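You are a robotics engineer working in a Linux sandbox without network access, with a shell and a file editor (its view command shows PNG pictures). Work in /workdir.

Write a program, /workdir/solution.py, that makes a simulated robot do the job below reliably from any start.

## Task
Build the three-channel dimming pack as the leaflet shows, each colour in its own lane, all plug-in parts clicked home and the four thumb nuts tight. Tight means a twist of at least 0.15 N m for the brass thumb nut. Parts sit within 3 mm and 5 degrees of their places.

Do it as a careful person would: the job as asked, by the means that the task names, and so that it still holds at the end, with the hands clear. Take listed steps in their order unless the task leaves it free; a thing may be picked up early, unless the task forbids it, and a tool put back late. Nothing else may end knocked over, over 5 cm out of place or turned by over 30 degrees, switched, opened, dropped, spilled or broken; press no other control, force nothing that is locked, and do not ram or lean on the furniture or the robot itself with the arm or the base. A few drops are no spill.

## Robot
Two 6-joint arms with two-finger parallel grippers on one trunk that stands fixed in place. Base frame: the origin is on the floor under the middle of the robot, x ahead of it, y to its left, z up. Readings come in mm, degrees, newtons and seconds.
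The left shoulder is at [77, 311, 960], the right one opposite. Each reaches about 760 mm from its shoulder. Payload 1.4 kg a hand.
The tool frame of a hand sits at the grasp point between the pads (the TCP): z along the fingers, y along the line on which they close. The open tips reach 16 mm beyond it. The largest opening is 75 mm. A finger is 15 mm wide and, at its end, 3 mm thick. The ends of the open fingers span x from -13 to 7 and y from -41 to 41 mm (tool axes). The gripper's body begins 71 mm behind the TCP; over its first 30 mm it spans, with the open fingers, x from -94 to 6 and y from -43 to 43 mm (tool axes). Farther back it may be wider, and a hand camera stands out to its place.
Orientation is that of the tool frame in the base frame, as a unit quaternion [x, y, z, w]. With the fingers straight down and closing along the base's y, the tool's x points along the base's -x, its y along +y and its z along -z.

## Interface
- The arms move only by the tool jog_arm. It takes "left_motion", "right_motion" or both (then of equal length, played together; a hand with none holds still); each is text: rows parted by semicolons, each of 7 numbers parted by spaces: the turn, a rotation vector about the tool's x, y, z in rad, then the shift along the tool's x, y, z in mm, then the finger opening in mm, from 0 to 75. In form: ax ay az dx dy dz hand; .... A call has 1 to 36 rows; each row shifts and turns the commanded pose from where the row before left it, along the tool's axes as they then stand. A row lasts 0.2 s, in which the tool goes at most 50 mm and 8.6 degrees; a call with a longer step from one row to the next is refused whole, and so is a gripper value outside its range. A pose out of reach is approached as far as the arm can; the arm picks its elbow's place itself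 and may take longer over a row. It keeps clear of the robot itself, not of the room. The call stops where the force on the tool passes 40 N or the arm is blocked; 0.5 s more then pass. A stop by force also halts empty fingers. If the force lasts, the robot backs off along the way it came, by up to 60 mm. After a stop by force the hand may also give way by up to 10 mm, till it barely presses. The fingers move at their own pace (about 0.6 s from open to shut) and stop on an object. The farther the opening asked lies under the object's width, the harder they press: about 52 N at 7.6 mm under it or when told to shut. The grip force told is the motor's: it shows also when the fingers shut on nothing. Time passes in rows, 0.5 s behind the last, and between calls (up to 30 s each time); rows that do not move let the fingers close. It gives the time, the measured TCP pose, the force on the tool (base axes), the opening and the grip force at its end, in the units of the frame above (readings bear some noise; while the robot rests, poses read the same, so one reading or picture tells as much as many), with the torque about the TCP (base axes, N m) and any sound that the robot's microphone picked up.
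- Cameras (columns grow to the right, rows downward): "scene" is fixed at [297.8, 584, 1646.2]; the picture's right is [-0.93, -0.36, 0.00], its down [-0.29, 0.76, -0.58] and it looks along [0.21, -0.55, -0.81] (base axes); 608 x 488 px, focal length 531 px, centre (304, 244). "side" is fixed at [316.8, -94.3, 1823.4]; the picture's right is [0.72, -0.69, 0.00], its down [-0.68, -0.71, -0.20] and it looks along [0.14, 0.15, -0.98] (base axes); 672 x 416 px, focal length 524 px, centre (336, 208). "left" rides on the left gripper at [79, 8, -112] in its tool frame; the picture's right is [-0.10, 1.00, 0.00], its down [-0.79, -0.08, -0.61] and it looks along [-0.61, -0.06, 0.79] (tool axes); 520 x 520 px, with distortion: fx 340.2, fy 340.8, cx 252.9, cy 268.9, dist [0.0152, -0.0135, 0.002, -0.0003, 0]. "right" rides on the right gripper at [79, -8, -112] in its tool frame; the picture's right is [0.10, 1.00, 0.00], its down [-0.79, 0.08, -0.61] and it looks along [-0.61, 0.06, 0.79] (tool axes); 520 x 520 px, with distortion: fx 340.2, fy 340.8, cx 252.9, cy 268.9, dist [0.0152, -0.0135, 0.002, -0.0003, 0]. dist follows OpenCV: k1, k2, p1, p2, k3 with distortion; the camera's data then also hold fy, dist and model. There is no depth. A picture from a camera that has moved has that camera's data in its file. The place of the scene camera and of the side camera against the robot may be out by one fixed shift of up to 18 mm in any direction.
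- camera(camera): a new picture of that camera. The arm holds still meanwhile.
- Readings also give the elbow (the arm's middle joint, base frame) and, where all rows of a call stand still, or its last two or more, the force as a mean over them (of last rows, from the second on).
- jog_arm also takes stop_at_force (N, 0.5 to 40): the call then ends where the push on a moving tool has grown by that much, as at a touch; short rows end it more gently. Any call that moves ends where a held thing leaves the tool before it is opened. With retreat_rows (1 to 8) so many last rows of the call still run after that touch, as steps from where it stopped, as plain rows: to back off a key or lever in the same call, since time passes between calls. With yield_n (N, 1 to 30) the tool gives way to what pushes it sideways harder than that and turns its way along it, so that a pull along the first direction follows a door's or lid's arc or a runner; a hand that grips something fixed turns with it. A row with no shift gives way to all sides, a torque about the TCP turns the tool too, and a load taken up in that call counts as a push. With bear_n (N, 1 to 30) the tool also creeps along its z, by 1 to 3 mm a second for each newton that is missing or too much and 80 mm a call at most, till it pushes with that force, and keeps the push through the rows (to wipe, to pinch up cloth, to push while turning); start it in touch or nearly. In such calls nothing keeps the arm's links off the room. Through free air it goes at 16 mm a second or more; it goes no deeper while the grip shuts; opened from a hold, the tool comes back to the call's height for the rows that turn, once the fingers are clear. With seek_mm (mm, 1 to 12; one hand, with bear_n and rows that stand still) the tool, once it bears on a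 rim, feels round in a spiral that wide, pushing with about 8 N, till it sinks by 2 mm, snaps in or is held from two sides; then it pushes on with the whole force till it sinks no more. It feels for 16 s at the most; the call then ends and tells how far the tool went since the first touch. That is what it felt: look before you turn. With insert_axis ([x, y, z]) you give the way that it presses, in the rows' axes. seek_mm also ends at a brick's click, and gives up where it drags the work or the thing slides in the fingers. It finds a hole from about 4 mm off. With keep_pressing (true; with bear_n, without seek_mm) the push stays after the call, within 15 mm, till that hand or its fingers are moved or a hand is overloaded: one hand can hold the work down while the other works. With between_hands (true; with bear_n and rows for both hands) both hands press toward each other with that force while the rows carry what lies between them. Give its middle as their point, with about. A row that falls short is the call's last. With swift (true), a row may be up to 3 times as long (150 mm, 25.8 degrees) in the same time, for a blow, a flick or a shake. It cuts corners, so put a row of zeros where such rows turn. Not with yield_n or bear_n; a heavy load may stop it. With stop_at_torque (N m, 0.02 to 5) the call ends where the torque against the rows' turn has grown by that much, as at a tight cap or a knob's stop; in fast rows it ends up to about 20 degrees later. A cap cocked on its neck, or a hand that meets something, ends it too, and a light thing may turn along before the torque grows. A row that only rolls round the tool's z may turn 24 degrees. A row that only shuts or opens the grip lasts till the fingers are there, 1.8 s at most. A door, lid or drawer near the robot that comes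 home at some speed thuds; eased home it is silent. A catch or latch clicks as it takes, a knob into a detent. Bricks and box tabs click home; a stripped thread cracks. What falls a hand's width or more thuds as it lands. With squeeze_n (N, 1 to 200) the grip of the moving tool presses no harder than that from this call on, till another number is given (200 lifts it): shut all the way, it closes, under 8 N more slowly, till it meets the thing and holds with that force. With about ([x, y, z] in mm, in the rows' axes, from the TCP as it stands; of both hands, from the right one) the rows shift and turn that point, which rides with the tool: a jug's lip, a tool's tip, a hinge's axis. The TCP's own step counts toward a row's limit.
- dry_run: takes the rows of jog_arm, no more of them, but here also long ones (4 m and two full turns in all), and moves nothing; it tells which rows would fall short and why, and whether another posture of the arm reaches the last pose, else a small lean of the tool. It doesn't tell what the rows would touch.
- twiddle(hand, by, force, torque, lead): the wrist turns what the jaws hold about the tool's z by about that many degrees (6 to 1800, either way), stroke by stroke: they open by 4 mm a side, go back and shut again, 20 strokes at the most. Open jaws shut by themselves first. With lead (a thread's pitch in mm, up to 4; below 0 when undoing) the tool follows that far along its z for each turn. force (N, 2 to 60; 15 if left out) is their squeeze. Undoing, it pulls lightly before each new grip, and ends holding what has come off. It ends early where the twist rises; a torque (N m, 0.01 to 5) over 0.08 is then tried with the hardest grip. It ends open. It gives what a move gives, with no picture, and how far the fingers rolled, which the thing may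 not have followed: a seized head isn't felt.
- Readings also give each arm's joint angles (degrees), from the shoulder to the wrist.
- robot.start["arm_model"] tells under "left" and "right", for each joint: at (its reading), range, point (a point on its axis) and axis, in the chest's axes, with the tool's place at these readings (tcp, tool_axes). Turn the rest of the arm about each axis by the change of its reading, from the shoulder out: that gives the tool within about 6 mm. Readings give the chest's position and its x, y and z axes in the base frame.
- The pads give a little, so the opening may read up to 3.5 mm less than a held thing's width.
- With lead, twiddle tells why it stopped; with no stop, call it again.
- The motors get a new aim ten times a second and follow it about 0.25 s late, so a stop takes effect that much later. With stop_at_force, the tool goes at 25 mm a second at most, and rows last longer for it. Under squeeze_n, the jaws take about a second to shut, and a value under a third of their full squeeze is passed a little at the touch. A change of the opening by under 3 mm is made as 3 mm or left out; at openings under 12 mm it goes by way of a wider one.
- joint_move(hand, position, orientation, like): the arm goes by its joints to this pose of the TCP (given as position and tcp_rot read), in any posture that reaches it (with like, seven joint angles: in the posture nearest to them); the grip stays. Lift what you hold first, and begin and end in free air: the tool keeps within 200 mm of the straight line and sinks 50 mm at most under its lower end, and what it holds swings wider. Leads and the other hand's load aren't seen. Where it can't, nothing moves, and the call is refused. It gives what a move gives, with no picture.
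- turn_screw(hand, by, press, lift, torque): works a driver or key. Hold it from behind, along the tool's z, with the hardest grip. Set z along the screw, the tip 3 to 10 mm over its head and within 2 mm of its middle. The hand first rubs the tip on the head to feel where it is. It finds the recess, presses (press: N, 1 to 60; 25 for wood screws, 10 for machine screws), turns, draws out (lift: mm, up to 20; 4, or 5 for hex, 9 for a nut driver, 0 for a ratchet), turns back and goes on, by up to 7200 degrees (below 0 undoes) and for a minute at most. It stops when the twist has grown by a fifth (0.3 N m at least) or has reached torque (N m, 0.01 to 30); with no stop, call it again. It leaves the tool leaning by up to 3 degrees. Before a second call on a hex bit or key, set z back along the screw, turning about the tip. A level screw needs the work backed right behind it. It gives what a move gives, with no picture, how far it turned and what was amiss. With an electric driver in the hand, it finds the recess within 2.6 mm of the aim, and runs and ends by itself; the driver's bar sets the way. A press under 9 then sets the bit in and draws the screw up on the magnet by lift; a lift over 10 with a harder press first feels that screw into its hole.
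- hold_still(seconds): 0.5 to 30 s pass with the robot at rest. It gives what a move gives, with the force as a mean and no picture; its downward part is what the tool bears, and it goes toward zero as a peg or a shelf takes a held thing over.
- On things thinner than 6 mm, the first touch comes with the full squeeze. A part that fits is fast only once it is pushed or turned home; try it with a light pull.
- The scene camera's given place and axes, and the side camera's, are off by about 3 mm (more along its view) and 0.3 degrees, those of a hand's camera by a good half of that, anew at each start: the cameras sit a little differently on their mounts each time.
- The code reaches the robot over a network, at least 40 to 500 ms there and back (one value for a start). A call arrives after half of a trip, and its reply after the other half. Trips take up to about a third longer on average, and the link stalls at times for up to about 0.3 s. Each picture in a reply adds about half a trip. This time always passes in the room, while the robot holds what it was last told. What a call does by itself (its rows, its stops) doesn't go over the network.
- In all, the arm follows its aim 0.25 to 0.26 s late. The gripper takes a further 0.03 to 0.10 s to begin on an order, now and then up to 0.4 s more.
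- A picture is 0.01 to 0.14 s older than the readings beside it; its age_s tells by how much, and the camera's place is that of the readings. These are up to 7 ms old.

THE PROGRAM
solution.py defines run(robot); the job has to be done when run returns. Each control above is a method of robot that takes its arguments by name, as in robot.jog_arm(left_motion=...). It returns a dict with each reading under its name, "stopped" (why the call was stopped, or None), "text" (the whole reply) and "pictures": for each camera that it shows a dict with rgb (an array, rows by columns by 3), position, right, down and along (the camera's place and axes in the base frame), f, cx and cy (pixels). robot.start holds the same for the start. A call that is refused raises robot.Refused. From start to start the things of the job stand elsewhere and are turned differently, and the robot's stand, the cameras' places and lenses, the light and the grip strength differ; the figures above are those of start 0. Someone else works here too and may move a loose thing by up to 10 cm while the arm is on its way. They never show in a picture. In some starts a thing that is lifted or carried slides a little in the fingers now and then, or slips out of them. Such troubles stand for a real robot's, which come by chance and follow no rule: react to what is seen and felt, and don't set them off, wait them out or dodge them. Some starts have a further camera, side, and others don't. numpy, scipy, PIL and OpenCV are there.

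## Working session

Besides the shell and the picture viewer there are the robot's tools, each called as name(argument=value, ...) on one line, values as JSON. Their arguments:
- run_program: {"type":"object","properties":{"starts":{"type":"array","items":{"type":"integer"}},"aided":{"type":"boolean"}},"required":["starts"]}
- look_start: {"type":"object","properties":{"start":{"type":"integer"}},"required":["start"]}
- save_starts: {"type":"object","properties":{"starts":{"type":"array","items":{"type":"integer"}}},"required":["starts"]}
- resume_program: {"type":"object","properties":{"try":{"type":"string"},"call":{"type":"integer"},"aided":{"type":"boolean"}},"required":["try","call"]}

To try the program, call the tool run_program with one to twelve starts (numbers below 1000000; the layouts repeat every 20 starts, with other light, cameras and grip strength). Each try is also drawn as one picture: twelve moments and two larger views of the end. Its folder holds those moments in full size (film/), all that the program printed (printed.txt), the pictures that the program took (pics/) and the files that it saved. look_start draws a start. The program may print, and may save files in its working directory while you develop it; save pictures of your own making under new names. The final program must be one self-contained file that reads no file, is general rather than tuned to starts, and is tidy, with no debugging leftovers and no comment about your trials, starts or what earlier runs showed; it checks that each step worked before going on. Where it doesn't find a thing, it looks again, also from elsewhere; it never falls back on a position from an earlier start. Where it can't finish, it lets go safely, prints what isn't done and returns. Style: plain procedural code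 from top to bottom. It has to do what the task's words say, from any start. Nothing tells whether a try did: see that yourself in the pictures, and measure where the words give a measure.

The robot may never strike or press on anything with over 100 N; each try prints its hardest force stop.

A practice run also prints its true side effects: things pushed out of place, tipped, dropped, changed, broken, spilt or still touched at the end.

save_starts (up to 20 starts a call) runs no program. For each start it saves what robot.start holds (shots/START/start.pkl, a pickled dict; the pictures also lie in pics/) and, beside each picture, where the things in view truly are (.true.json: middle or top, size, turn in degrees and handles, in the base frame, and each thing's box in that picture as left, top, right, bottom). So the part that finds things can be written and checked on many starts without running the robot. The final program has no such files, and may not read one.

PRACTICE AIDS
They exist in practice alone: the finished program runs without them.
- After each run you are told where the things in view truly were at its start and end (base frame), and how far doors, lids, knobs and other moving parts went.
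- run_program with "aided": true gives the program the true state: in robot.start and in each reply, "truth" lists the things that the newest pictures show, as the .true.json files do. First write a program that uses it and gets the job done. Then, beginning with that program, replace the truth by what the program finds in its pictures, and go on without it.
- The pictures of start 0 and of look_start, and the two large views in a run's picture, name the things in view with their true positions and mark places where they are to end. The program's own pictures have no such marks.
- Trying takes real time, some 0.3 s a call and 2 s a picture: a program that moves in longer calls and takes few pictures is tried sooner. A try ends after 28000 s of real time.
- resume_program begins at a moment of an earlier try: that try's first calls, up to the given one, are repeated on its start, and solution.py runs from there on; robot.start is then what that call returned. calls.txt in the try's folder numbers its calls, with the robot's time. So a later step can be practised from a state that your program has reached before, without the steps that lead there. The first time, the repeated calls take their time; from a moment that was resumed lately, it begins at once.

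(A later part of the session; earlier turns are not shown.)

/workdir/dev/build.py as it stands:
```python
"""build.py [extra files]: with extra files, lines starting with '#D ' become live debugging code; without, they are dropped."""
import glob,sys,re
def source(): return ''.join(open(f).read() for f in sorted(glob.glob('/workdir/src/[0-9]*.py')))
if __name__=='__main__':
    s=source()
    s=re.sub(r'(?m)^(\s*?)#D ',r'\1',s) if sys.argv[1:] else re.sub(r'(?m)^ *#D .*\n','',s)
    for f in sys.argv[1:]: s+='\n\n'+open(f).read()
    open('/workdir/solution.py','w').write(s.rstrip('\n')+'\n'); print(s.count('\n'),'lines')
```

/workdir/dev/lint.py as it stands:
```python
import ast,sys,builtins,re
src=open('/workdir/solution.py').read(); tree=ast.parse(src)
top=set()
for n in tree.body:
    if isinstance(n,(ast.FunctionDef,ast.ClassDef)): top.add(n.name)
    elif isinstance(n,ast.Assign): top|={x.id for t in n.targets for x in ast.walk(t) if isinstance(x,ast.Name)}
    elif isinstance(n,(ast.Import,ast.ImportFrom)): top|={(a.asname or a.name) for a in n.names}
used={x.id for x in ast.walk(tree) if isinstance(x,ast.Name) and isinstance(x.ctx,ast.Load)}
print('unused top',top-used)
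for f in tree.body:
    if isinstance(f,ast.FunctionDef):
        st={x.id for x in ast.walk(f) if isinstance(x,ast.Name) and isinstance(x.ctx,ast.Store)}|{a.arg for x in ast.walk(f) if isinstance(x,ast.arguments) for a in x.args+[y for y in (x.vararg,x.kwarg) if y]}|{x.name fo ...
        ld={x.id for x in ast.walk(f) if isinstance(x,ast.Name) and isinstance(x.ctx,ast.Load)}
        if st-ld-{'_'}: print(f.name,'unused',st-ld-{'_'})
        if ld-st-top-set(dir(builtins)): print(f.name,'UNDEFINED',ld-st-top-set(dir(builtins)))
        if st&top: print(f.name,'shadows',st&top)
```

run_program(starts=[100,131,123,102,136,137,112,135])

```text
start 100: the program ran to its end; ended at 216 s after 169 calls; force stops 0; side effects: none; picture: runs/042_start100/film.png
truly, at the start (base frame, mm): black face plate middle [626.0, -253.0, 778.0], turned -90.0 degrees; white outlet module middle [659.0, 323.0, 767.0], turned -90.0 degrees; white outlet module middle [659.0, 253.0, 767.0], turned -90.0 degrees; white outlet module middle [659.0, 183.0, 767.0], turned -90.0 degrees; yellow fuse middle [438.0, 337.0, 757.0], turned -103.0 degrees; yellow fuse middle [575.0, 227.0, 757.0], turned -4.0 degrees; yellow fuse middle [558.0, 192.0, 757.0], turned -33.0 degrees; red dimmer module middle [524.0, 253.0, 774.0], turned -90.0 degrees; green dimmer module middle [477.0, 67.0, 766.0], turned -111.0 degrees; blue dimmer module middle [577.0, 335.0, 766.0], turned 29.0 degrees; brass thumb nut middle [465.0, 394.0, 752.0], turned 0.0 degrees; brass thumb nut middle [396.0, 158.0, 757.0], turned 123.0 degrees; brass thumb nut middle [484.0, 193.0, 757.0], turned -63.0 degrees; brass thumb nut middle [382.0, 202.0, 746.0], turned -27.0 degrees; red lamp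 lens middle [494.0, -311.0, 758.0], turned 68.0 degrees; green lamp lens middle [426.0, -346.0, 758.0], turned -166.0 degrees
truly, at the end (base frame, mm): black face plate middle [626.0, -253.0, 778.0], turned -90.0 degrees; white outlet module middle [659.0, 323.0, 767.0], turned -90.0 degrees; white outlet module middle [659.0, 253.0, 767.0], turned -90.0 degrees; white outlet module middle [659.0, 183.0, 767.0], turned -90.0 degrees; yellow fuse middle [438.0, 337.0, 757.0], turned -103.0 degrees; yellow fuse middle [575.0, 227.0, 757.0], turned -4.0 degrees; yellow fuse middle [558.0, 192.0, 757.0], turned -33.0 degrees; red dimmer module middle [524.0, 253.0, 774.0], turned -90.0 degrees; green dimmer module middle [432.0, 193.0, 774.0], turned -10.0 degrees; blue dimmer module middle [577.0, 335.0, 766.0], turned 30.0 degrees; brass thumb nut middle [465.0, 394.0, 752.0], turned 0.0 degrees; brass thumb nut middle [396.0, 158.0, 757.0], turned 123.0 degrees; brass thumb nut middle [484.0, 193.0, 757.0], turned -63.0 degrees; brass thumb nut middle [380.0, 202.0, 746.0], turned -27.0 degrees; red lamp lens middle [494.0, -311.0, 758.0], turned 68.0 degrees; green lamp lens middle [426.0, -346.0, 758.0], turned -166.0 degrees

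start 131: the program ran to its end; ended at 253 s after 193 calls; force stops 0; side effects: none; picture: runs/042_start131/film.png
truly, at the start (base frame, mm): black face plate middle [576.0, -253.0, 778.0], turned -90.0 degrees; white outlet module middle [609.0, 323.0, 767.0], turned -90.0 degrees; white outlet module middle [609.0, 253.0, 767.0], turned -90.0 degrees; white outlet module middle [609.0, 183.0, 767.0], turned -90.0 degrees; yellow fuse middle [498.0, 380.0, 757.0], turned -74.0 degrees; yellow fuse middle [563.0, 241.0, 757.0], turned 39.0 degrees; yellow fuse middle [492.0, 205.0, 757.0], turned -169.0 degrees; red dimmer module middle [502.0, 274.0, 766.0], turned 164.0 degrees; green dimmer module middle [388.0, 55.0, 766.0], turned 18.0 degrees; blue dimmer module middle [385.0, 415.0, 763.0], turned -3.0 degrees; brass thumb nut middle [429.0, 368.0, 757.0], turned -42.0 degrees; brass thumb nut middle [348.0, 247.0, 757.0], turned 146.0 degrees; brass thumb nut middle [443.0, 216.0, 757.0], turned -159.0 degrees; brass thumb nut middle [388.0, 141.0, 757.0], turned -180.0 degrees; red lamp lens middle [476.0, -212.0, 758.0], turned 11.0 degrees; green lamp lens middle [373.0, -271.0, 758.0], turned 28.0 degrees
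truly, at the end (base frame, mm): black face plate middle [576.0, -253.0, 778.0], turned -90.0 degrees; white outlet module middle [609.0, 323.0, 767.0], turned -90.0 degrees; white outlet module middle [609.0, 253.0, 767.0], turned -90.0 degrees; white outlet module middle [609.0, 183.0, 767.0], turned -90.0 degrees; yellow fuse middle [498.0, 380.0, 757.0], turned -74.0 degrees; yellow fuse middle [563.0, 241.0, 757.0], turned 39.0 degrees; yellow fuse middle [492.0, 205.0, 757.0], turned -169.0 degrees; red dimmer module middle [502.0, 274.0, 766.0], turned 164.0 degrees; green dimmer module middle [378.0, -174.0, 774.0], turned 10.0 degrees; blue dimmer module middle [385.0, 415.0, 763.0], turned -3.0 degrees; brass thumb nut middle [429.0, 368.0, 757.0], turned -42.0 degrees; brass thumb nut middle [348.0, 247.0, 757.0], turned 146.0 degrees; brass thumb nut middle [443.0, 216.0, 757.0], turned -159.0 degrees; brass thumb nut middle [381.0, 192.0, 757.0], turned 178.0 degrees; red lamp lens middle [476.0, -212.0, 758.0], turned 11.0 degrees; green lamp lens middle [373.0, -271.0, 758.0], turned 28.0 degrees

start 123: the program ran to its end; ended at 360 s after 225 calls; force stops 0; side effects: none; picture: runs/042_start123/film.png
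truly, at the start (base frame, mm): black face plate middle [576.0, -353.0, 778.0], turned -90.0 degrees; white outlet module middle [569.0, 231.0, 767.0], turned -160.0 degrees; white outlet module middle [480.0, 186.0, 767.0], turned -167.0 degrees; white outlet module middle [593.0, 74.0, 767.0], turned -170.0 degrees; yellow fuse middle [397.0, 223.0, 757.0], turned 36.0 degrees; yellow fuse middle [560.0, 127.0, 757.0], turned -76.0 degrees; yellow fuse middle [562.0, 185.0, 757.0], turned -108.0 degrees; red dimmer module middle [495.0, 103.0, 766.0], turned -60.0 degrees; green dimmer module middle [424.0, -48.0, 766.0], turned -40.0 degrees; blue dimmer module middle [307.0, 286.0, 763.0], turned 56.0 degrees; brass thumb nut middle [457.0, 245.0, 757.0], turned 176.0 degrees; brass thumb nut middle [347.0, 86.0, 757.0], turned 119.0 degrees; brass thumb nut middle [451.0, 11.0, 757.0], turned 40.0 degrees; brass thumb nut middle [330.0, 3.0, 746.0], turned -178.0 degrees; red lamp lens middle [375.0, -379.0, 758.0], turned -163.0 degrees; green lamp lens middle [420.0, -444.0, 758.0], turned 52.0 degrees
truly, at the end (base frame, mm): black face plate middle [576.0, -353.0, 778.0], turned -90.0 degrees; white outlet module middle [569.0, 231.0, 767.0], turned -160.0 degrees; white outlet module middle [480.0, 186.0, 767.0], turned -167.0 degrees; white outlet module middle [593.0, 74.0, 767.0], turned -169.0 degrees; yellow fuse middle [397.0, 223.0, 757.0], turned 36.0 degrees; yellow fuse middle [560.0, 127.0, 757.0], turned -76.0 degrees; yellow fuse middle [562.0, 185.0, 757.0], turned -108.0 degrees; red dimmer module middle [495.0, 103.0, 766.0], turned -60.0 degrees; green dimmer module middle [406.0, 113.0, 774.0], turned 71.0 degrees; blue dimmer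 module middle [307.0, 286.0, 763.0], turned 56.0 degrees; brass thumb nut middle [457.0, 245.0, 757.0], turned 176.0 degrees; brass thumb nut middle [347.0, 86.0, 757.0], turned 119.0 degrees; brass thumb nut middle [407.0, 176.0, 757.0], turned 144.0 degrees; brass thumb nut middle [512.0, 230.0, 757.0], turned -104.0 degrees; red lamp lens middle [375.0, -379.0, 758.0], turned -163.0 degrees; green lamp lens middle [420.0, -444.0, 758.0], turned 52.0 degrees

start 102: the program ran to its end; ended at 380 s after 286 calls; force stops 0; side effects: none; picture: runs/042_start102/film.png
truly, at the start (base frame, mm): black face plate middle [576.0, -403.0, 778.0], turned -90.0 degrees; white outlet module middle [571.0, 175.0, 767.0], turned 96.0 degrees; white outlet module middle [618.0, 33.0, 767.0], turned 131.0 degrees; white outlet module middle [551.0, 35.0, 767.0], turned 139.0 degrees; yellow fuse middle [533.0, 157.0, 757.0], turned 87.0 degrees; yellow fuse middle [424.0, -70.0, 757.0], turned -180.0 degrees; yellow fuse middle [488.0, 4.0, 757.0], turned 86.0 degrees; red dimmer module middle [477.0, 53.0, 766.0], turned -106.0 degrees; green dimmer module middle [394.0, -119.0, 766.0], turned -179.0 degrees; blue dimmer module middle [433.0, 245.0, 761.0], turned 104.0 degrees; brass thumb nut middle [373.0, 198.0, 757.0], turned -172.0 degrees; brass thumb nut middle [388.0, 146.0, 757.0], turned -54.0 degrees; brass thumb nut middle [366.0, 23.0, 757.0], turned -46.0 degrees; brass thumb nut middle [334.0, 125.0, 749.0], turned -172.0 degrees; red lamp lens middle [419.0, -415.0, 758.0], turned 126.0 degrees; green lamp lens middle [378.0, -463.0, 758.0], turned 93.0 degrees
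truly, at the end (base frame, mm): black face plate middle [576.0, -403.0, 778.0], turned -90.0 degrees; white outlet module middle [571.0, 175.0, 767.0], turned 96.0 degrees; white outlet module middle [618.0, 33.0, 767.0], turned 131.0 degrees; white outlet module middle [551.0, 35.0, 767.0], turned 139.0 degrees; yellow fuse middle [533.0, 157.0, 757.0], turned 87.0 degrees; yellow fuse middle [429.0, 97.0, 762.0], turned 111.0 degrees; yellow fuse middle [484.0, 125.0, 757.0], turned 170.0 degrees; red dimmer module middle [477.0, 53.0, 766.0], turned -106.0 degrees; green dimmer module middle [383.0, 72.0, 774.0], turned -49.0 degrees; blue dimmer module middle [433.0, 245.0, 761.0], turned 104.0 degrees; brass thumb nut middle [373.0, 198.0, 757.0], turned -172.0 degrees; brass thumb nut middle [388.0, 146.0, 757.0], turned -54.0 degrees; brass thumb nut middle [366.0, 23.0, 757.0], turned -46.0 degrees; brass thumb nut middle [333.0, 125.0, 749.0], turned -171.0 degrees; red lamp lens middle [419.0, -415.0, 758.0], turned 126.0 degrees; green lamp lens middle [378.0, -463.0, 758.0], turned 93.0 degrees

start 136: the program ran to its end; ended at 290 s after 218 calls; force stops 0; side effects: none; picture: runs/042_start136/film.png
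truly, at the start (base frame, mm): black face plate middle [576.0, -253.0, 778.0], turned -90.0 degrees; white outlet module middle [706.0, 351.0, 754.0], turned 92.0 degrees; white outlet module middle [420.0, 32.0, 767.0], turned -87.0 degrees; white outlet module middle [559.0, 163.0, 767.0], turned 51.0 degrees; yellow fuse middle [329.0, 321.0, 751.0], turned 171.0 degrees; yellow fuse middle [411.0, 95.0, 757.0], turned 4.0 degrees; yellow fuse middle [573.0, 277.0, 757.0], turned 86.0 degrees; red dimmer module middle [474.0, 253.0, 774.0], turned -90.0 degrees; green dimmer module middle [532.0, 275.0, 766.0], turned -83.0 degrees; blue dimmer module middle [457.0, 399.0, 762.0], turned 53.0 degrees; brass thumb nut middle [541.0, 326.0, 757.0], turned -101.0 degrees; brass thumb nut middle [350.0, 244.0, 757.0], turned -167.0 degrees; brass thumb nut middle [416.0, 195.0, 757.0], turned -152.0 degrees; brass thumb nut middle [399.0, 137.0, 757.0], turned -90.0 degrees; red lamp lens middle [388.0, -284.0, 758.0], turned 160.0 degrees; green lamp lens middle [398.0, -324.0, 758.0], turned -123.0 degrees
truly, at the end (base frame, mm): black face plate middle [576.0, -253.0, 778.0], turned -90.0 degrees; white outlet module middle [706.0, 351.0, 754.0], turned 92.0 degrees; white outlet module middle [483.0, 190.0, 767.0], turned -90.0 degrees; white outlet module middle [559.0, 163.0, 767.0], turned 51.0 degrees; yellow fuse middle [329.0, 321.0, 751.0], turned 171.0 degrees; yellow fuse middle [401.0, 301.0, 762.0], turned 129.0 degrees; yellow fuse middle [573.0, 277.0, 757.0], turned 86.0 degrees; red dimmer module middle [474.0, 253.0, 774.0], turned -90.0 degrees; green dimmer module middle [532.0, 275.0, 766.0], turned -83.0 degrees; blue dimmer module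 middle [457.0, 399.0, 762.0], turned 53.0 degrees; brass thumb nut middle [541.0, 326.0, 757.0], turned -101.0 degrees; brass thumb nut middle [350.0, 244.0, 757.0], turned -167.0 degrees; brass thumb nut middle [416.0, 195.0, 757.0], turned -152.0 degrees; brass thumb nut middle [405.0, 245.0, 757.0], turned -67.0 degrees; red lamp lens middle [388.0, -284.0, 758.0], turned 160.0 degrees; green lamp lens middle [398.0, -324.0, 758.0], turned -123.0 degrees

start 137: the program ran to its end; ended at 195 s after 127 calls; force stops 0; side effects: none; picture: runs/042_start137/film.png
truly, at the start (base frame, mm): black face plate middle [476.0, -203.0, 778.0], turned -90.0 degrees; white outlet module middle [509.0, 373.0, 767.0], turned -90.0 degrees; white outlet module middle [509.0, 303.0, 767.0], turned -90.0 degrees; white outlet module middle [509.0, 233.0, 767.0], turned -90.0 degrees; yellow fuse middle [347.0, 370.0, 757.0], turned 124.0 degrees; yellow fuse middle [474.0, 237.0, 757.0], turned 79.0 degrees; yellow fuse middle [423.0, 228.0, 757.0], turned 41.0 degrees; red dimmer module middle [394.0, 303.0, 766.0], turned 153.0 degrees; green dimmer module middle [374.0, 233.0, 774.0], turned -90.0 degrees; blue dimmer module middle [247.0, 148.0, 766.0], turned -111.0 degrees; brass thumb nut middle [454.0, 393.0, 757.0], turned -68.0 degrees; brass thumb nut middle [261.0, 308.0, 757.0], turned 163.0 degrees; brass thumb nut middle [331.0, 251.0, 757.0], turned 93.0 degrees; brass thumb nut middle [277.0, 228.0, 757.0], turned -64.0 degrees; red lamp lens middle [334.0, -187.0, 758.0], turned -90.0 degrees; green lamp lens middle [318.0, -320.0, 758.0], turned -144.0 degrees
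truly, at the end (base frame, mm): black face plate middle [476.0, -203.0, 778.0], turned -90.0 degrees; white outlet module middle [509.0, 373.0, 767.0], turned -90.0 degrees; white outlet module middle [509.0, 303.0, 767.0], turned -90.0 degrees; white outlet module middle [509.0, 233.0, 767.0], turned -90.0 degrees; yellow fuse middle [347.0, 370.0, 757.0], turned 124.0 degrees; yellow fuse middle [474.0, 237.0, 757.0], turned 79.0 degrees; yellow fuse middle [423.0, 228.0, 757.0], turned 41.0 degrees; red dimmer module middle [394.0, 303.0, 766.0], turned 153.0 degrees; green dimmer module middle [374.0, 233.0, 774.0], turned -90.0 degrees; blue dimmer module middle [247.0, 148.0, 766.0], turned -111.0 degrees; brass thumb nut middle [454.0, 393.0, 757.0], turned -68.0 degrees; brass thumb nut middle [261.0, 308.0, 757.0], turned 163.0 degrees; brass thumb nut middle [331.0, 251.0, 757.0], turned 93.0 degrees; brass thumb nut middle [277.0, 228.0, 757.0], turned -64.0 degrees; red lamp lens middle [334.0, -187.0, 758.0], turned -90.0 degrees; green lamp lens middle [318.0, -320.0, 758.0], turned -144.0 degrees

start 112: the program ran to its end; ended at 279 s after 156 calls; force stops 0; side effects: none; picture: runs/042_start112/film.png
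truly, at the start (base frame, mm): black face plate middle [476.0, -353.0, 778.0], turned -90.0 degrees; white outlet module middle [457.0, 275.0, 767.0], turned 46.0 degrees; white outlet module middle [325.0, -7.0, 767.0], turned -98.0 degrees; white outlet module middle [509.0, 83.0, 767.0], turned -90.0 degrees; yellow fuse middle [348.0, 257.0, 757.0], turned 81.0 degrees; yellow fuse middle [444.0, 153.0, 762.0], turned -90.0 degrees; yellow fuse middle [444.0, 69.0, 757.0], turned -22.0 degrees; red dimmer module middle [364.0, 65.0, 766.0], turned -32.0 degrees; green dimmer module middle [306.0, -233.0, 766.0], turned -72.0 degrees; blue dimmer module middle [305.0, 268.0, 766.0], turned 90.0 degrees; brass thumb nut middle [279.0, -37.0, 757.0], turned -163.0 degrees; brass thumb nut middle [317.0, 57.0, 757.0], turned -48.0 degrees; brass thumb nut middle [255.0, 193.0, 757.0], turned 4.0 degrees; brass thumb nut middle [235.0, 87.0, 751.0], turned -104.0 degrees; red lamp lens middle [326.0, -361.0, 758.0], turned -110.0 degrees; green lamp lens middle [312.0, -310.0, 758.0], turned 61.0 degrees
truly, at the end (base frame, mm): black face plate middle [476.0, -353.0, 778.0], turned -90.0 degrees; white outlet module middle [457.0, 275.0, 767.0], turned 46.0 degrees; white outlet module middle [281.0, 10.0, 767.0], turned -90.0 degrees; white outlet module middle [509.0, 83.0, 767.0], turned -90.0 degrees; yellow fuse middle [348.0, 257.0, 757.0], turned 81.0 degrees; yellow fuse middle [444.0, 153.0, 762.0], turned -90.0 degrees; yellow fuse middle [444.0, 69.0, 757.0], turned -22.0 degrees; red dimmer module middle [364.0, 65.0, 766.0], turned -32.0 degrees; green dimmer module middle [306.0, -233.0, 766.0], turned -72.0 degrees; blue dimmer module middle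 [305.0, 268.0, 766.0], turned 90.0 degrees; brass thumb nut middle [279.0, -37.0, 757.0], turned -163.0 degrees; brass thumb nut middle [317.0, 57.0, 757.0], turned -48.0 degrees; brass thumb nut middle [255.0, 193.0, 757.0], turned 4.0 degrees; brass thumb nut middle [235.0, 87.0, 751.0], turned -104.0 degrees; red lamp lens middle [326.0, -361.0, 758.0], turned -110.0 degrees; green lamp lens middle [312.0, -310.0, 758.0], turned 61.0 degrees

start 135: the program ran to its end; ended at 394 s after 237 calls; force stops 0; side effects: none; picture: runs/042_start135/film.png
truly, at the start (base frame, mm): black face plate middle [526.0, -253.0, 778.0], turned -90.0 degrees; white outlet module middle [559.0, 323.0, 767.0], turned -90.0 degrees; white outlet module middle [559.0, 253.0, 767.0], turned -90.0 degrees; white outlet module middle [372.0, 6.0, 767.0], turned 1.0 degrees; yellow fuse middle [463.0, 372.0, 757.0], turned 43.0 degrees; yellow fuse middle [494.0, 253.0, 762.0], turned -90.0 degrees; yellow fuse middle [478.0, 169.0, 757.0], turned 5.0 degrees; red dimmer module middle [346.0, 83.0, 766.0], turned 176.0 degrees; green dimmer module middle [380.0, -144.0, 766.0], turned 79.0 degrees; blue dimmer module middle [335.0, 378.0, 766.0], turned 126.0 degrees; brass thumb nut middle [414.0, 335.0, 757.0], turned -58.0 degrees; brass thumb nut middle [307.0, 171.0, 757.0], turned 115.0 degrees; brass thumb nut middle [375.0, 223.0, 757.0], turned -33.0 degrees; brass thumb nut middle [388.0, 147.0, 757.0], turned 64.0 degrees; red lamp lens middle [352.0, -278.0, 758.0], turned 134.0 degrees; green lamp lens middle [371.0, -323.0, 758.0], turned -70.0 degrees
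truly, at the end (base frame, mm): black face plate middle [526.0, -253.0, 778.0], turned -90.0 degrees; white outlet module middle [559.0, 323.0, 767.0], turned -90.0 degrees; white outlet module middle [559.0, 253.0, 767.0], turned -90.0 degrees; white outlet module middle [407.0, 192.0, 767.0], turned -110.0 degrees; yellow fuse middle [463.0, 372.0, 757.0], turned 43.0 degrees; yellow fuse middle [494.0, 253.0, 762.0], turned -90.0 degrees; yellow fuse middle [478.0, 169.0, 757.0], turned 5.0 degrees; red dimmer module middle [334.0, 220.0, 774.0], turned -51.0 degrees; green dimmer module middle [351.0, -181.0, 774.0], turned 149.0 degrees; blue dimmer module middle [335.0, 378.0, 766.0], turned 126.0 degrees; brass thumb nut middle [414.0, 335.0, 757.0], turned -58.0 degrees; brass thumb nut middle [307.0, 171.0, 757.0], turned 115.0 degrees; brass thumb nut middle [375.0, 223.0, 757.0], turned -33.0 degrees; brass thumb nut middle [463.0, 218.0, 757.0], turned 114.0 degrees; red lamp lens middle [352.0, -278.0, 758.0], turned 134.0 degrees; green lamp lens middle [371.0, -323.0, 758.0], turned -70.0 degrees
```

```bash
cd /workdir; for s in 100 131 123 102 136 137 112 135; do awk '/pinch /,/HAULED/' runs/042_start$s/log.txt | cut -c1-150 | grep "pinch\|drag\|!!\|HAULED\|shut"; grep TROUBLE runs/042_start$s/log.txt; done | sed 's/jog_arm stopped in//'
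```

```text
[176 c137 v51] pinch left t33 y-91 140.0
[187 c146 v51]     shut 2.9
[188 c147 v51]     drag 7 of 140 F 4.1 L 3.0 [ 8.86 -0.08  0.35 -1.17 -1.24  1.07]
[190 c148 v51]     drag 18 of 140 F 4.7 L 3.0 [ 4.95  2.12 -0.04 -0.91  0.19  1.74]
[191 c149 v51]     drag 31 of 140 F 5.0 L 3.0 [ 3.23  2.71 -0.04 -0.75  0.31  1.7 ]
[192 c150 v51]     drag 43 of 140 F 5.5 L 3.0 [ 3.83  3.78 -0.28 -0.65  0.37  1.76]
[193 c151 v51]     drag 57 of 140 F 5.7 L 3.0 [ 1.94  3.95  0.3  -0.52  0.36  1.84]
[194 c152 v51]     drag 70 of 140 F 6.1 L 3.0 [ 3.54  4.01 -0.07 -0.23  0.39  1.81]
[196 c153 v51]     drag 83 of 140 F 6.4 L 3.0 [ 2.35  4.18 -0.12 -0.07  0.46  1.62]
[197 c154 v51]     drag 97 of 140 F 6.7 L 3.0 [ 2.45  4.74 -0.77 -0.22  0.58  1.57]
[198 c155 v51]     drag 111 of 140 F 7.0 L 3.0 [ 2.14  4.6  -0.65  0.01  0.57  1.39]
[199 c156 v51]     drag 126 of 140 F 7.1 L 3.0 [ 1.34  5.25 -1.12  0.11  0.48  1.49]
[200 c157 v51]     drag 141 of 140 F 7.2 L 3.0 [ 0.94  5.4  -0.61  0.37  0.39  1.6 ]
[209 c164 v52] HAULED [1.98 6.28 0.   0.   0.   1.41]
[215 c163 v57] pinch left t15 y-90 140.0000000000001
[223 c169 v57]     shut 2.9
[224 c170 v57]     drag 7 of 140 F 4.0 L 3.0 [ 8.59  0.77  0.06 -0.82 -0.8   0.3 ]
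[226 c171 v57]     drag 16 of 140 F 4.9 L 3.0 [ 7.64  1.22  0.9  -0.98 -0.26  0.79]
[227 c172 v57]     drag 27 of 140 F 5.5 L 3.0 [ 4.86  1.4   0.84 -0.75  0.34  1.03]
[228 c173 v57]     drag 39 of 140 F 6.0 L 3.0 [ 3.85  1.65  0.42 -0.59  0.54  1.41]
[229 c174 v57]     drag 52 of 140 F 6.4 L 3.0 [ 3.34  1.58  0.91 -0.3   0.54  1.49]
[230 c175 v57]     drag 65 of 140 F 6.7 L 3.0 [ 2.74  1.79  1.11 -0.14  0.48  1.08]
[231 c176 v57]     drag 80 of 140 F 6.9 L 2.8 [1.34 1.67 1.29 0.09 0.51 0.74]
[233 c177 v57]     drag 94 of 140 F 7.1 L 2.6 [ 1.63  1.76  1.49 -0.    0.41  0.59]
[234 c178 v57]     drag 108 of 140 F 7.3 L 2.5 [ 2.13  1.55  1.36 -0.01  0.57  0.64]
[235 c179 v57]     drag 121 of 140 F 7.7 L 2.3 [2.92 1.55 1.41 0.13 0.61 0.96]
[236 c180 v57]     drag 135 of 140 F 8.0 L 2.2 [ 2.51  1.55  1.38 -0.04  0.61  0.95]
[237 c181 v57]     drag 141 of 140 F 8.3 L 1.9 [2.8  0.99 1.8  0.19 0.69 0.94]
[246 c188 v58] HAULED [0.65 1.33 0.   0.   0.   0.92]
[318 c197 v63] pinch right t3 y90 140.0
[327 c202 v63]     shut 3.0
[328 c203 v63]     drag 9 of 140 F 3.9 L 3.0 [ 7.29 -1.14  0.81  0.59 -1.21  0.1 ]
[330 c204 v63]     drag 20 of 140 F 4.4 L 3.0 [ 4.36 -1.28  0.54  0.67 -0.34  0.55]
[331 c205 v63]     drag 34 of 140 F 4.6 L 3.0 [ 2.04 -1.32  0.57  0.88  0.01 -0.15]
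[333 c206 v63]     drag 46 of 140 F 5.1 L 3.0 [ 4.09 -1.47  0.73  0.75 -0.14 -0.3 ]
[334 c207 v63]     drag 62 of 140 F 5.2 L 3.0 [ 0.4  -1.07  0.54  0.95  0.35 -0.18]
[335 c208 v63]     drag 74 of 140 F 5.6 L 3.0 [ 3.85 -0.97  0.72  0.92 -0.01 -0.91]
[337 c209 v63]     drag 88 of 140 F 5.9 L 3.0 [ 2.37 -0.9   0.52  1.03  0.39 -0.39]
[338 c210 v63]     drag 103 of 140 F 5.9 L 3.0 [ 0.18 -0.62  0.41  0.77  0.42 -0.54]
[340 c211 v63]     drag 118 of 140 F 6.1 L 3.0 [ 1.46  0.05  0.6   0.65  0.43 -0.28]
[341 c212 v63]     drag 133 of 140 F 6.3 L 3.0 [1.35 0.11 0.94 0.7  0.45 0.06]
[342 c213 v63]     drag 144 of 140 F 6.4 L 3.0 [ 0.78  0.27  0.94  0.66  0.4  -0.09]
[352 c220 v64] HAULED [-1.21  0.33  0.    0.    0.   -0.37]
[346 c258 v88] pinch right t-0 y89 130.90377185931868
[353 c263 v88]     shut 2.8
[354 c264 v88]     drag 9 of 130 F 3.9 L 3.0 [ 7.26  0.09  0.7   0.66 -1.3  -0.14]
[355 c265 v88]     drag 16 of 130 F 4.9 L 2.9 [ 8.68  0.33  1.2   0.81 -1.31 -0.37]
[356 c266 v88]     drag 24 of 130 F 5.9 L 2.9 [ 7.9   0.29  0.51  0.8  -0.85 -0.36]
[358 c267 v88]     drag 35 of 130 F 6.5 L 2.9 [ 5.03  0.55  0.92  0.78 -0.55 -0.67]
[359 c268 v88]     drag 49 of 130 F 6.7 L 2.9 [ 1.97  0.59  1.06  0.76  0.22 -0.82]
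[360 c269 v88]     drag 64 of 130 F 6.8 L 2.9 [ 0.69  0.19  0.81  0.83  0.59 -0.64]
[361 c270 v88]     drag 80 of 130 F 6.9 L 2.9 [ 0.82  0.52  1.04  0.81  0.39 -0.45]
[362 c271 v88]     drag 94 of 130 F 7.0 L 2.9 [ 1.4   0.48  1.01  0.87  0.43 -0.58]
[364 c272 v88]     drag 108 of 130 F 7.3 L 2.8 [ 2.11  0.52  1.23  0.93  0.31 -0.55]
[365 c273 v88]     drag 125 of 130 F 7.2 L 2.6 [-0.61  0.96  1.48  0.55  0.41 -1.25]
[366 c274 v88]     drag 134 of 130 F 7.3 L 2.4 [ 0.56  0.77  1.41  0.53  0.54 -1.56]
[374 c281 v89] HAULED [-1.23 -2.1   0.    0.    0.   -1.64]
[252 c189 v63] pinch left t9 y-90 135.636033349929
[259 c194 v63]     shut 2.9
[261 c195 v63]     drag 7 of 137 F 4.1 L 3.0 [ 9.18 -0.67  0.95 -1.08 -1.27  0.03]
[262 c196 v63]     drag 13 of 137 F 5.3 L 3.0 [10.32 -0.64  0.81 -1.14 -1.05  0.5 ]
[263 c197 v63]     drag 26 of 137 F 5.7 L 2.9 [ 2.8   0.14  1.22 -1.08  0.62  0.96]
[264 c198 v63]     drag 39 of 137 F 6.1 L 2.9 [ 3.13  0.22  0.47 -0.72  0.71  1.34]
[266 c199 v63]     drag 52 of 137 F 6.3 L 2.9 [ 2.45 -0.31  0.8  -0.53  0.92  1.06]
[267 c200 v63]     drag 66 of 137 F 6.6 L 2.9 [ 2.54 -0.21  1.07 -0.63  0.67  1.55]
[268 c201 v63]     drag 80 of 137 F 6.8 L 2.9 [ 1.56 -0.03  0.72 -0.67  0.81  1.69]
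[270 c202 v63]     drag 92 of 137 F 7.3 L 2.8 [ 4.13 -0.72  1.17 -0.54  0.77  1.59]
[271 c203 v63]     drag 105 of 137 F 7.6 L 2.8 [ 2.57 -0.73  1.15 -0.35  0.82  1.49]
[272 c204 v63]     drag 120 of 137 F 7.8 L 2.7 [ 1.29 -0.74  1.1  -0.64  0.84  1.32]
[273 c205 v63]     drag 134 of 137 F 8.0 L 2.7 [ 2.13 -0.8   0.93 -0.17  0.81  1.7 ]
[274 c206 v63]     drag 140 of 137 F 8.2 L 2.7 [ 1.17 -0.84  0.82 -0.15  0.76  1.78]
[282 c213 v64] HAULED [1.42 4.36 0.   0.   0.   1.94]
[165 c105 v45] pinch left t-0 y-90 49.340877140143334
[172 c110 v45]     shut 2.9
[174 c111 v45]     drag 10 of 50 F 3.8 L 3.0 [ 6.27  0.4  -0.07 -0.75 -0.53 -1.03]
[175 c112 v45]     drag 23 of 50 F 4.0 L 3.0 [ 2.44  0.73 -0.75 -0.9   0.15 -0.15]
[176 c113 v45]     drag 36 of 50 F 4.5 L 3.0 [ 3.68  0.58 -0.98 -0.93  0.1   0.03]
[178 c114 v45]     drag 48 of 50 F 5.0 L 3.0 [ 3.98  0.84 -1.37 -0.88  0.14  0.05]
[179 c115 v45]     drag 50 of 50 F 5.4 L 3.0 [ 3.59  0.76 -1.72 -0.73  0.3   0.05]
[188 c122 v46] HAULED [1.93 0.59 0.   0.   0.   0.41]
[244 c135 v51] pinch right t-0 y90 34.16481932346079
[255 c141 v51]     shut 2.8
[257 c142 v51]     drag 10 of 34 F 3.8 L 3.0 [ 6.41 -0.05  0.09  0.59 -0.52  0.09]
[258 c143 v51]     drag 22 of 34 F 4.2 L 3.0 [ 3.65 -0.35  0.01  0.78 -0.02 -0.8 ]
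[260 c144 v51]     drag 35 of 34 F 4.6 L 3.0 [ 3.37  0.34 -0.47  0.73  0.09 -0.22]
[270 c151 v52] HAULED [ 1.33 -1.04  0.    0.    0.   -0.33]
[351 c209 v69] pinch left t-0 y-89 90.20607946041076
[363 c217 v69]     shut 2.9
[364 c218 v69]     drag 8 of 90 F 4.0 L 3.0 [ 8.13 -0.69  0.4  -1.1  -0.76 -0.59]
[366 c219 v69]     drag 15 of 90 F 5.0 L 3.0 [ 8.86 -0.81  1.06 -1.36 -0.9   0.07]
[368 c220 v69]     drag 27 of 90 F 5.5 L 3.0 [ 3.64  0.09  0.26 -1.47  0.24  1.05]
[369 c221 v69]     drag 37 of 90 F 6.2 L 2.9 [ 5.89 -0.72  1.11 -1.35 -0.14  0.97]
[370 c222 v69]     drag 52 of 90 F 6.4 L 2.9 [ 1.84 -0.41  1.01 -1.31  0.52  0.57]
[372 c223 v69]     drag 65 of 90 F 6.7 L 2.9 [ 2.26 -0.56  1.12 -1.11  0.34  1.14]
[374 c224 v69]     drag 79 of 90 F 6.9 L 2.7 [ 2.25 -0.82  1.52 -1.    0.59  1.06]
[375 c225 v69]     drag 92 of 90 F 7.1 L 2.5 [ 1.63 -0.88  1.55 -1.05  0.51  0.91]
[385 c232 v70] HAULED [1.59 2.69 0.   0.   0.   1.08]
```

```bash
cd /workdir; python3 dev/build.py >/dev/null; python3 dev/lint.py; grep -n '.\{121,\}' solution.py; python3 dev/build.py dev/hooks.py dev/x6.py
```

```text
unused top {'run'}
2382 lines
```

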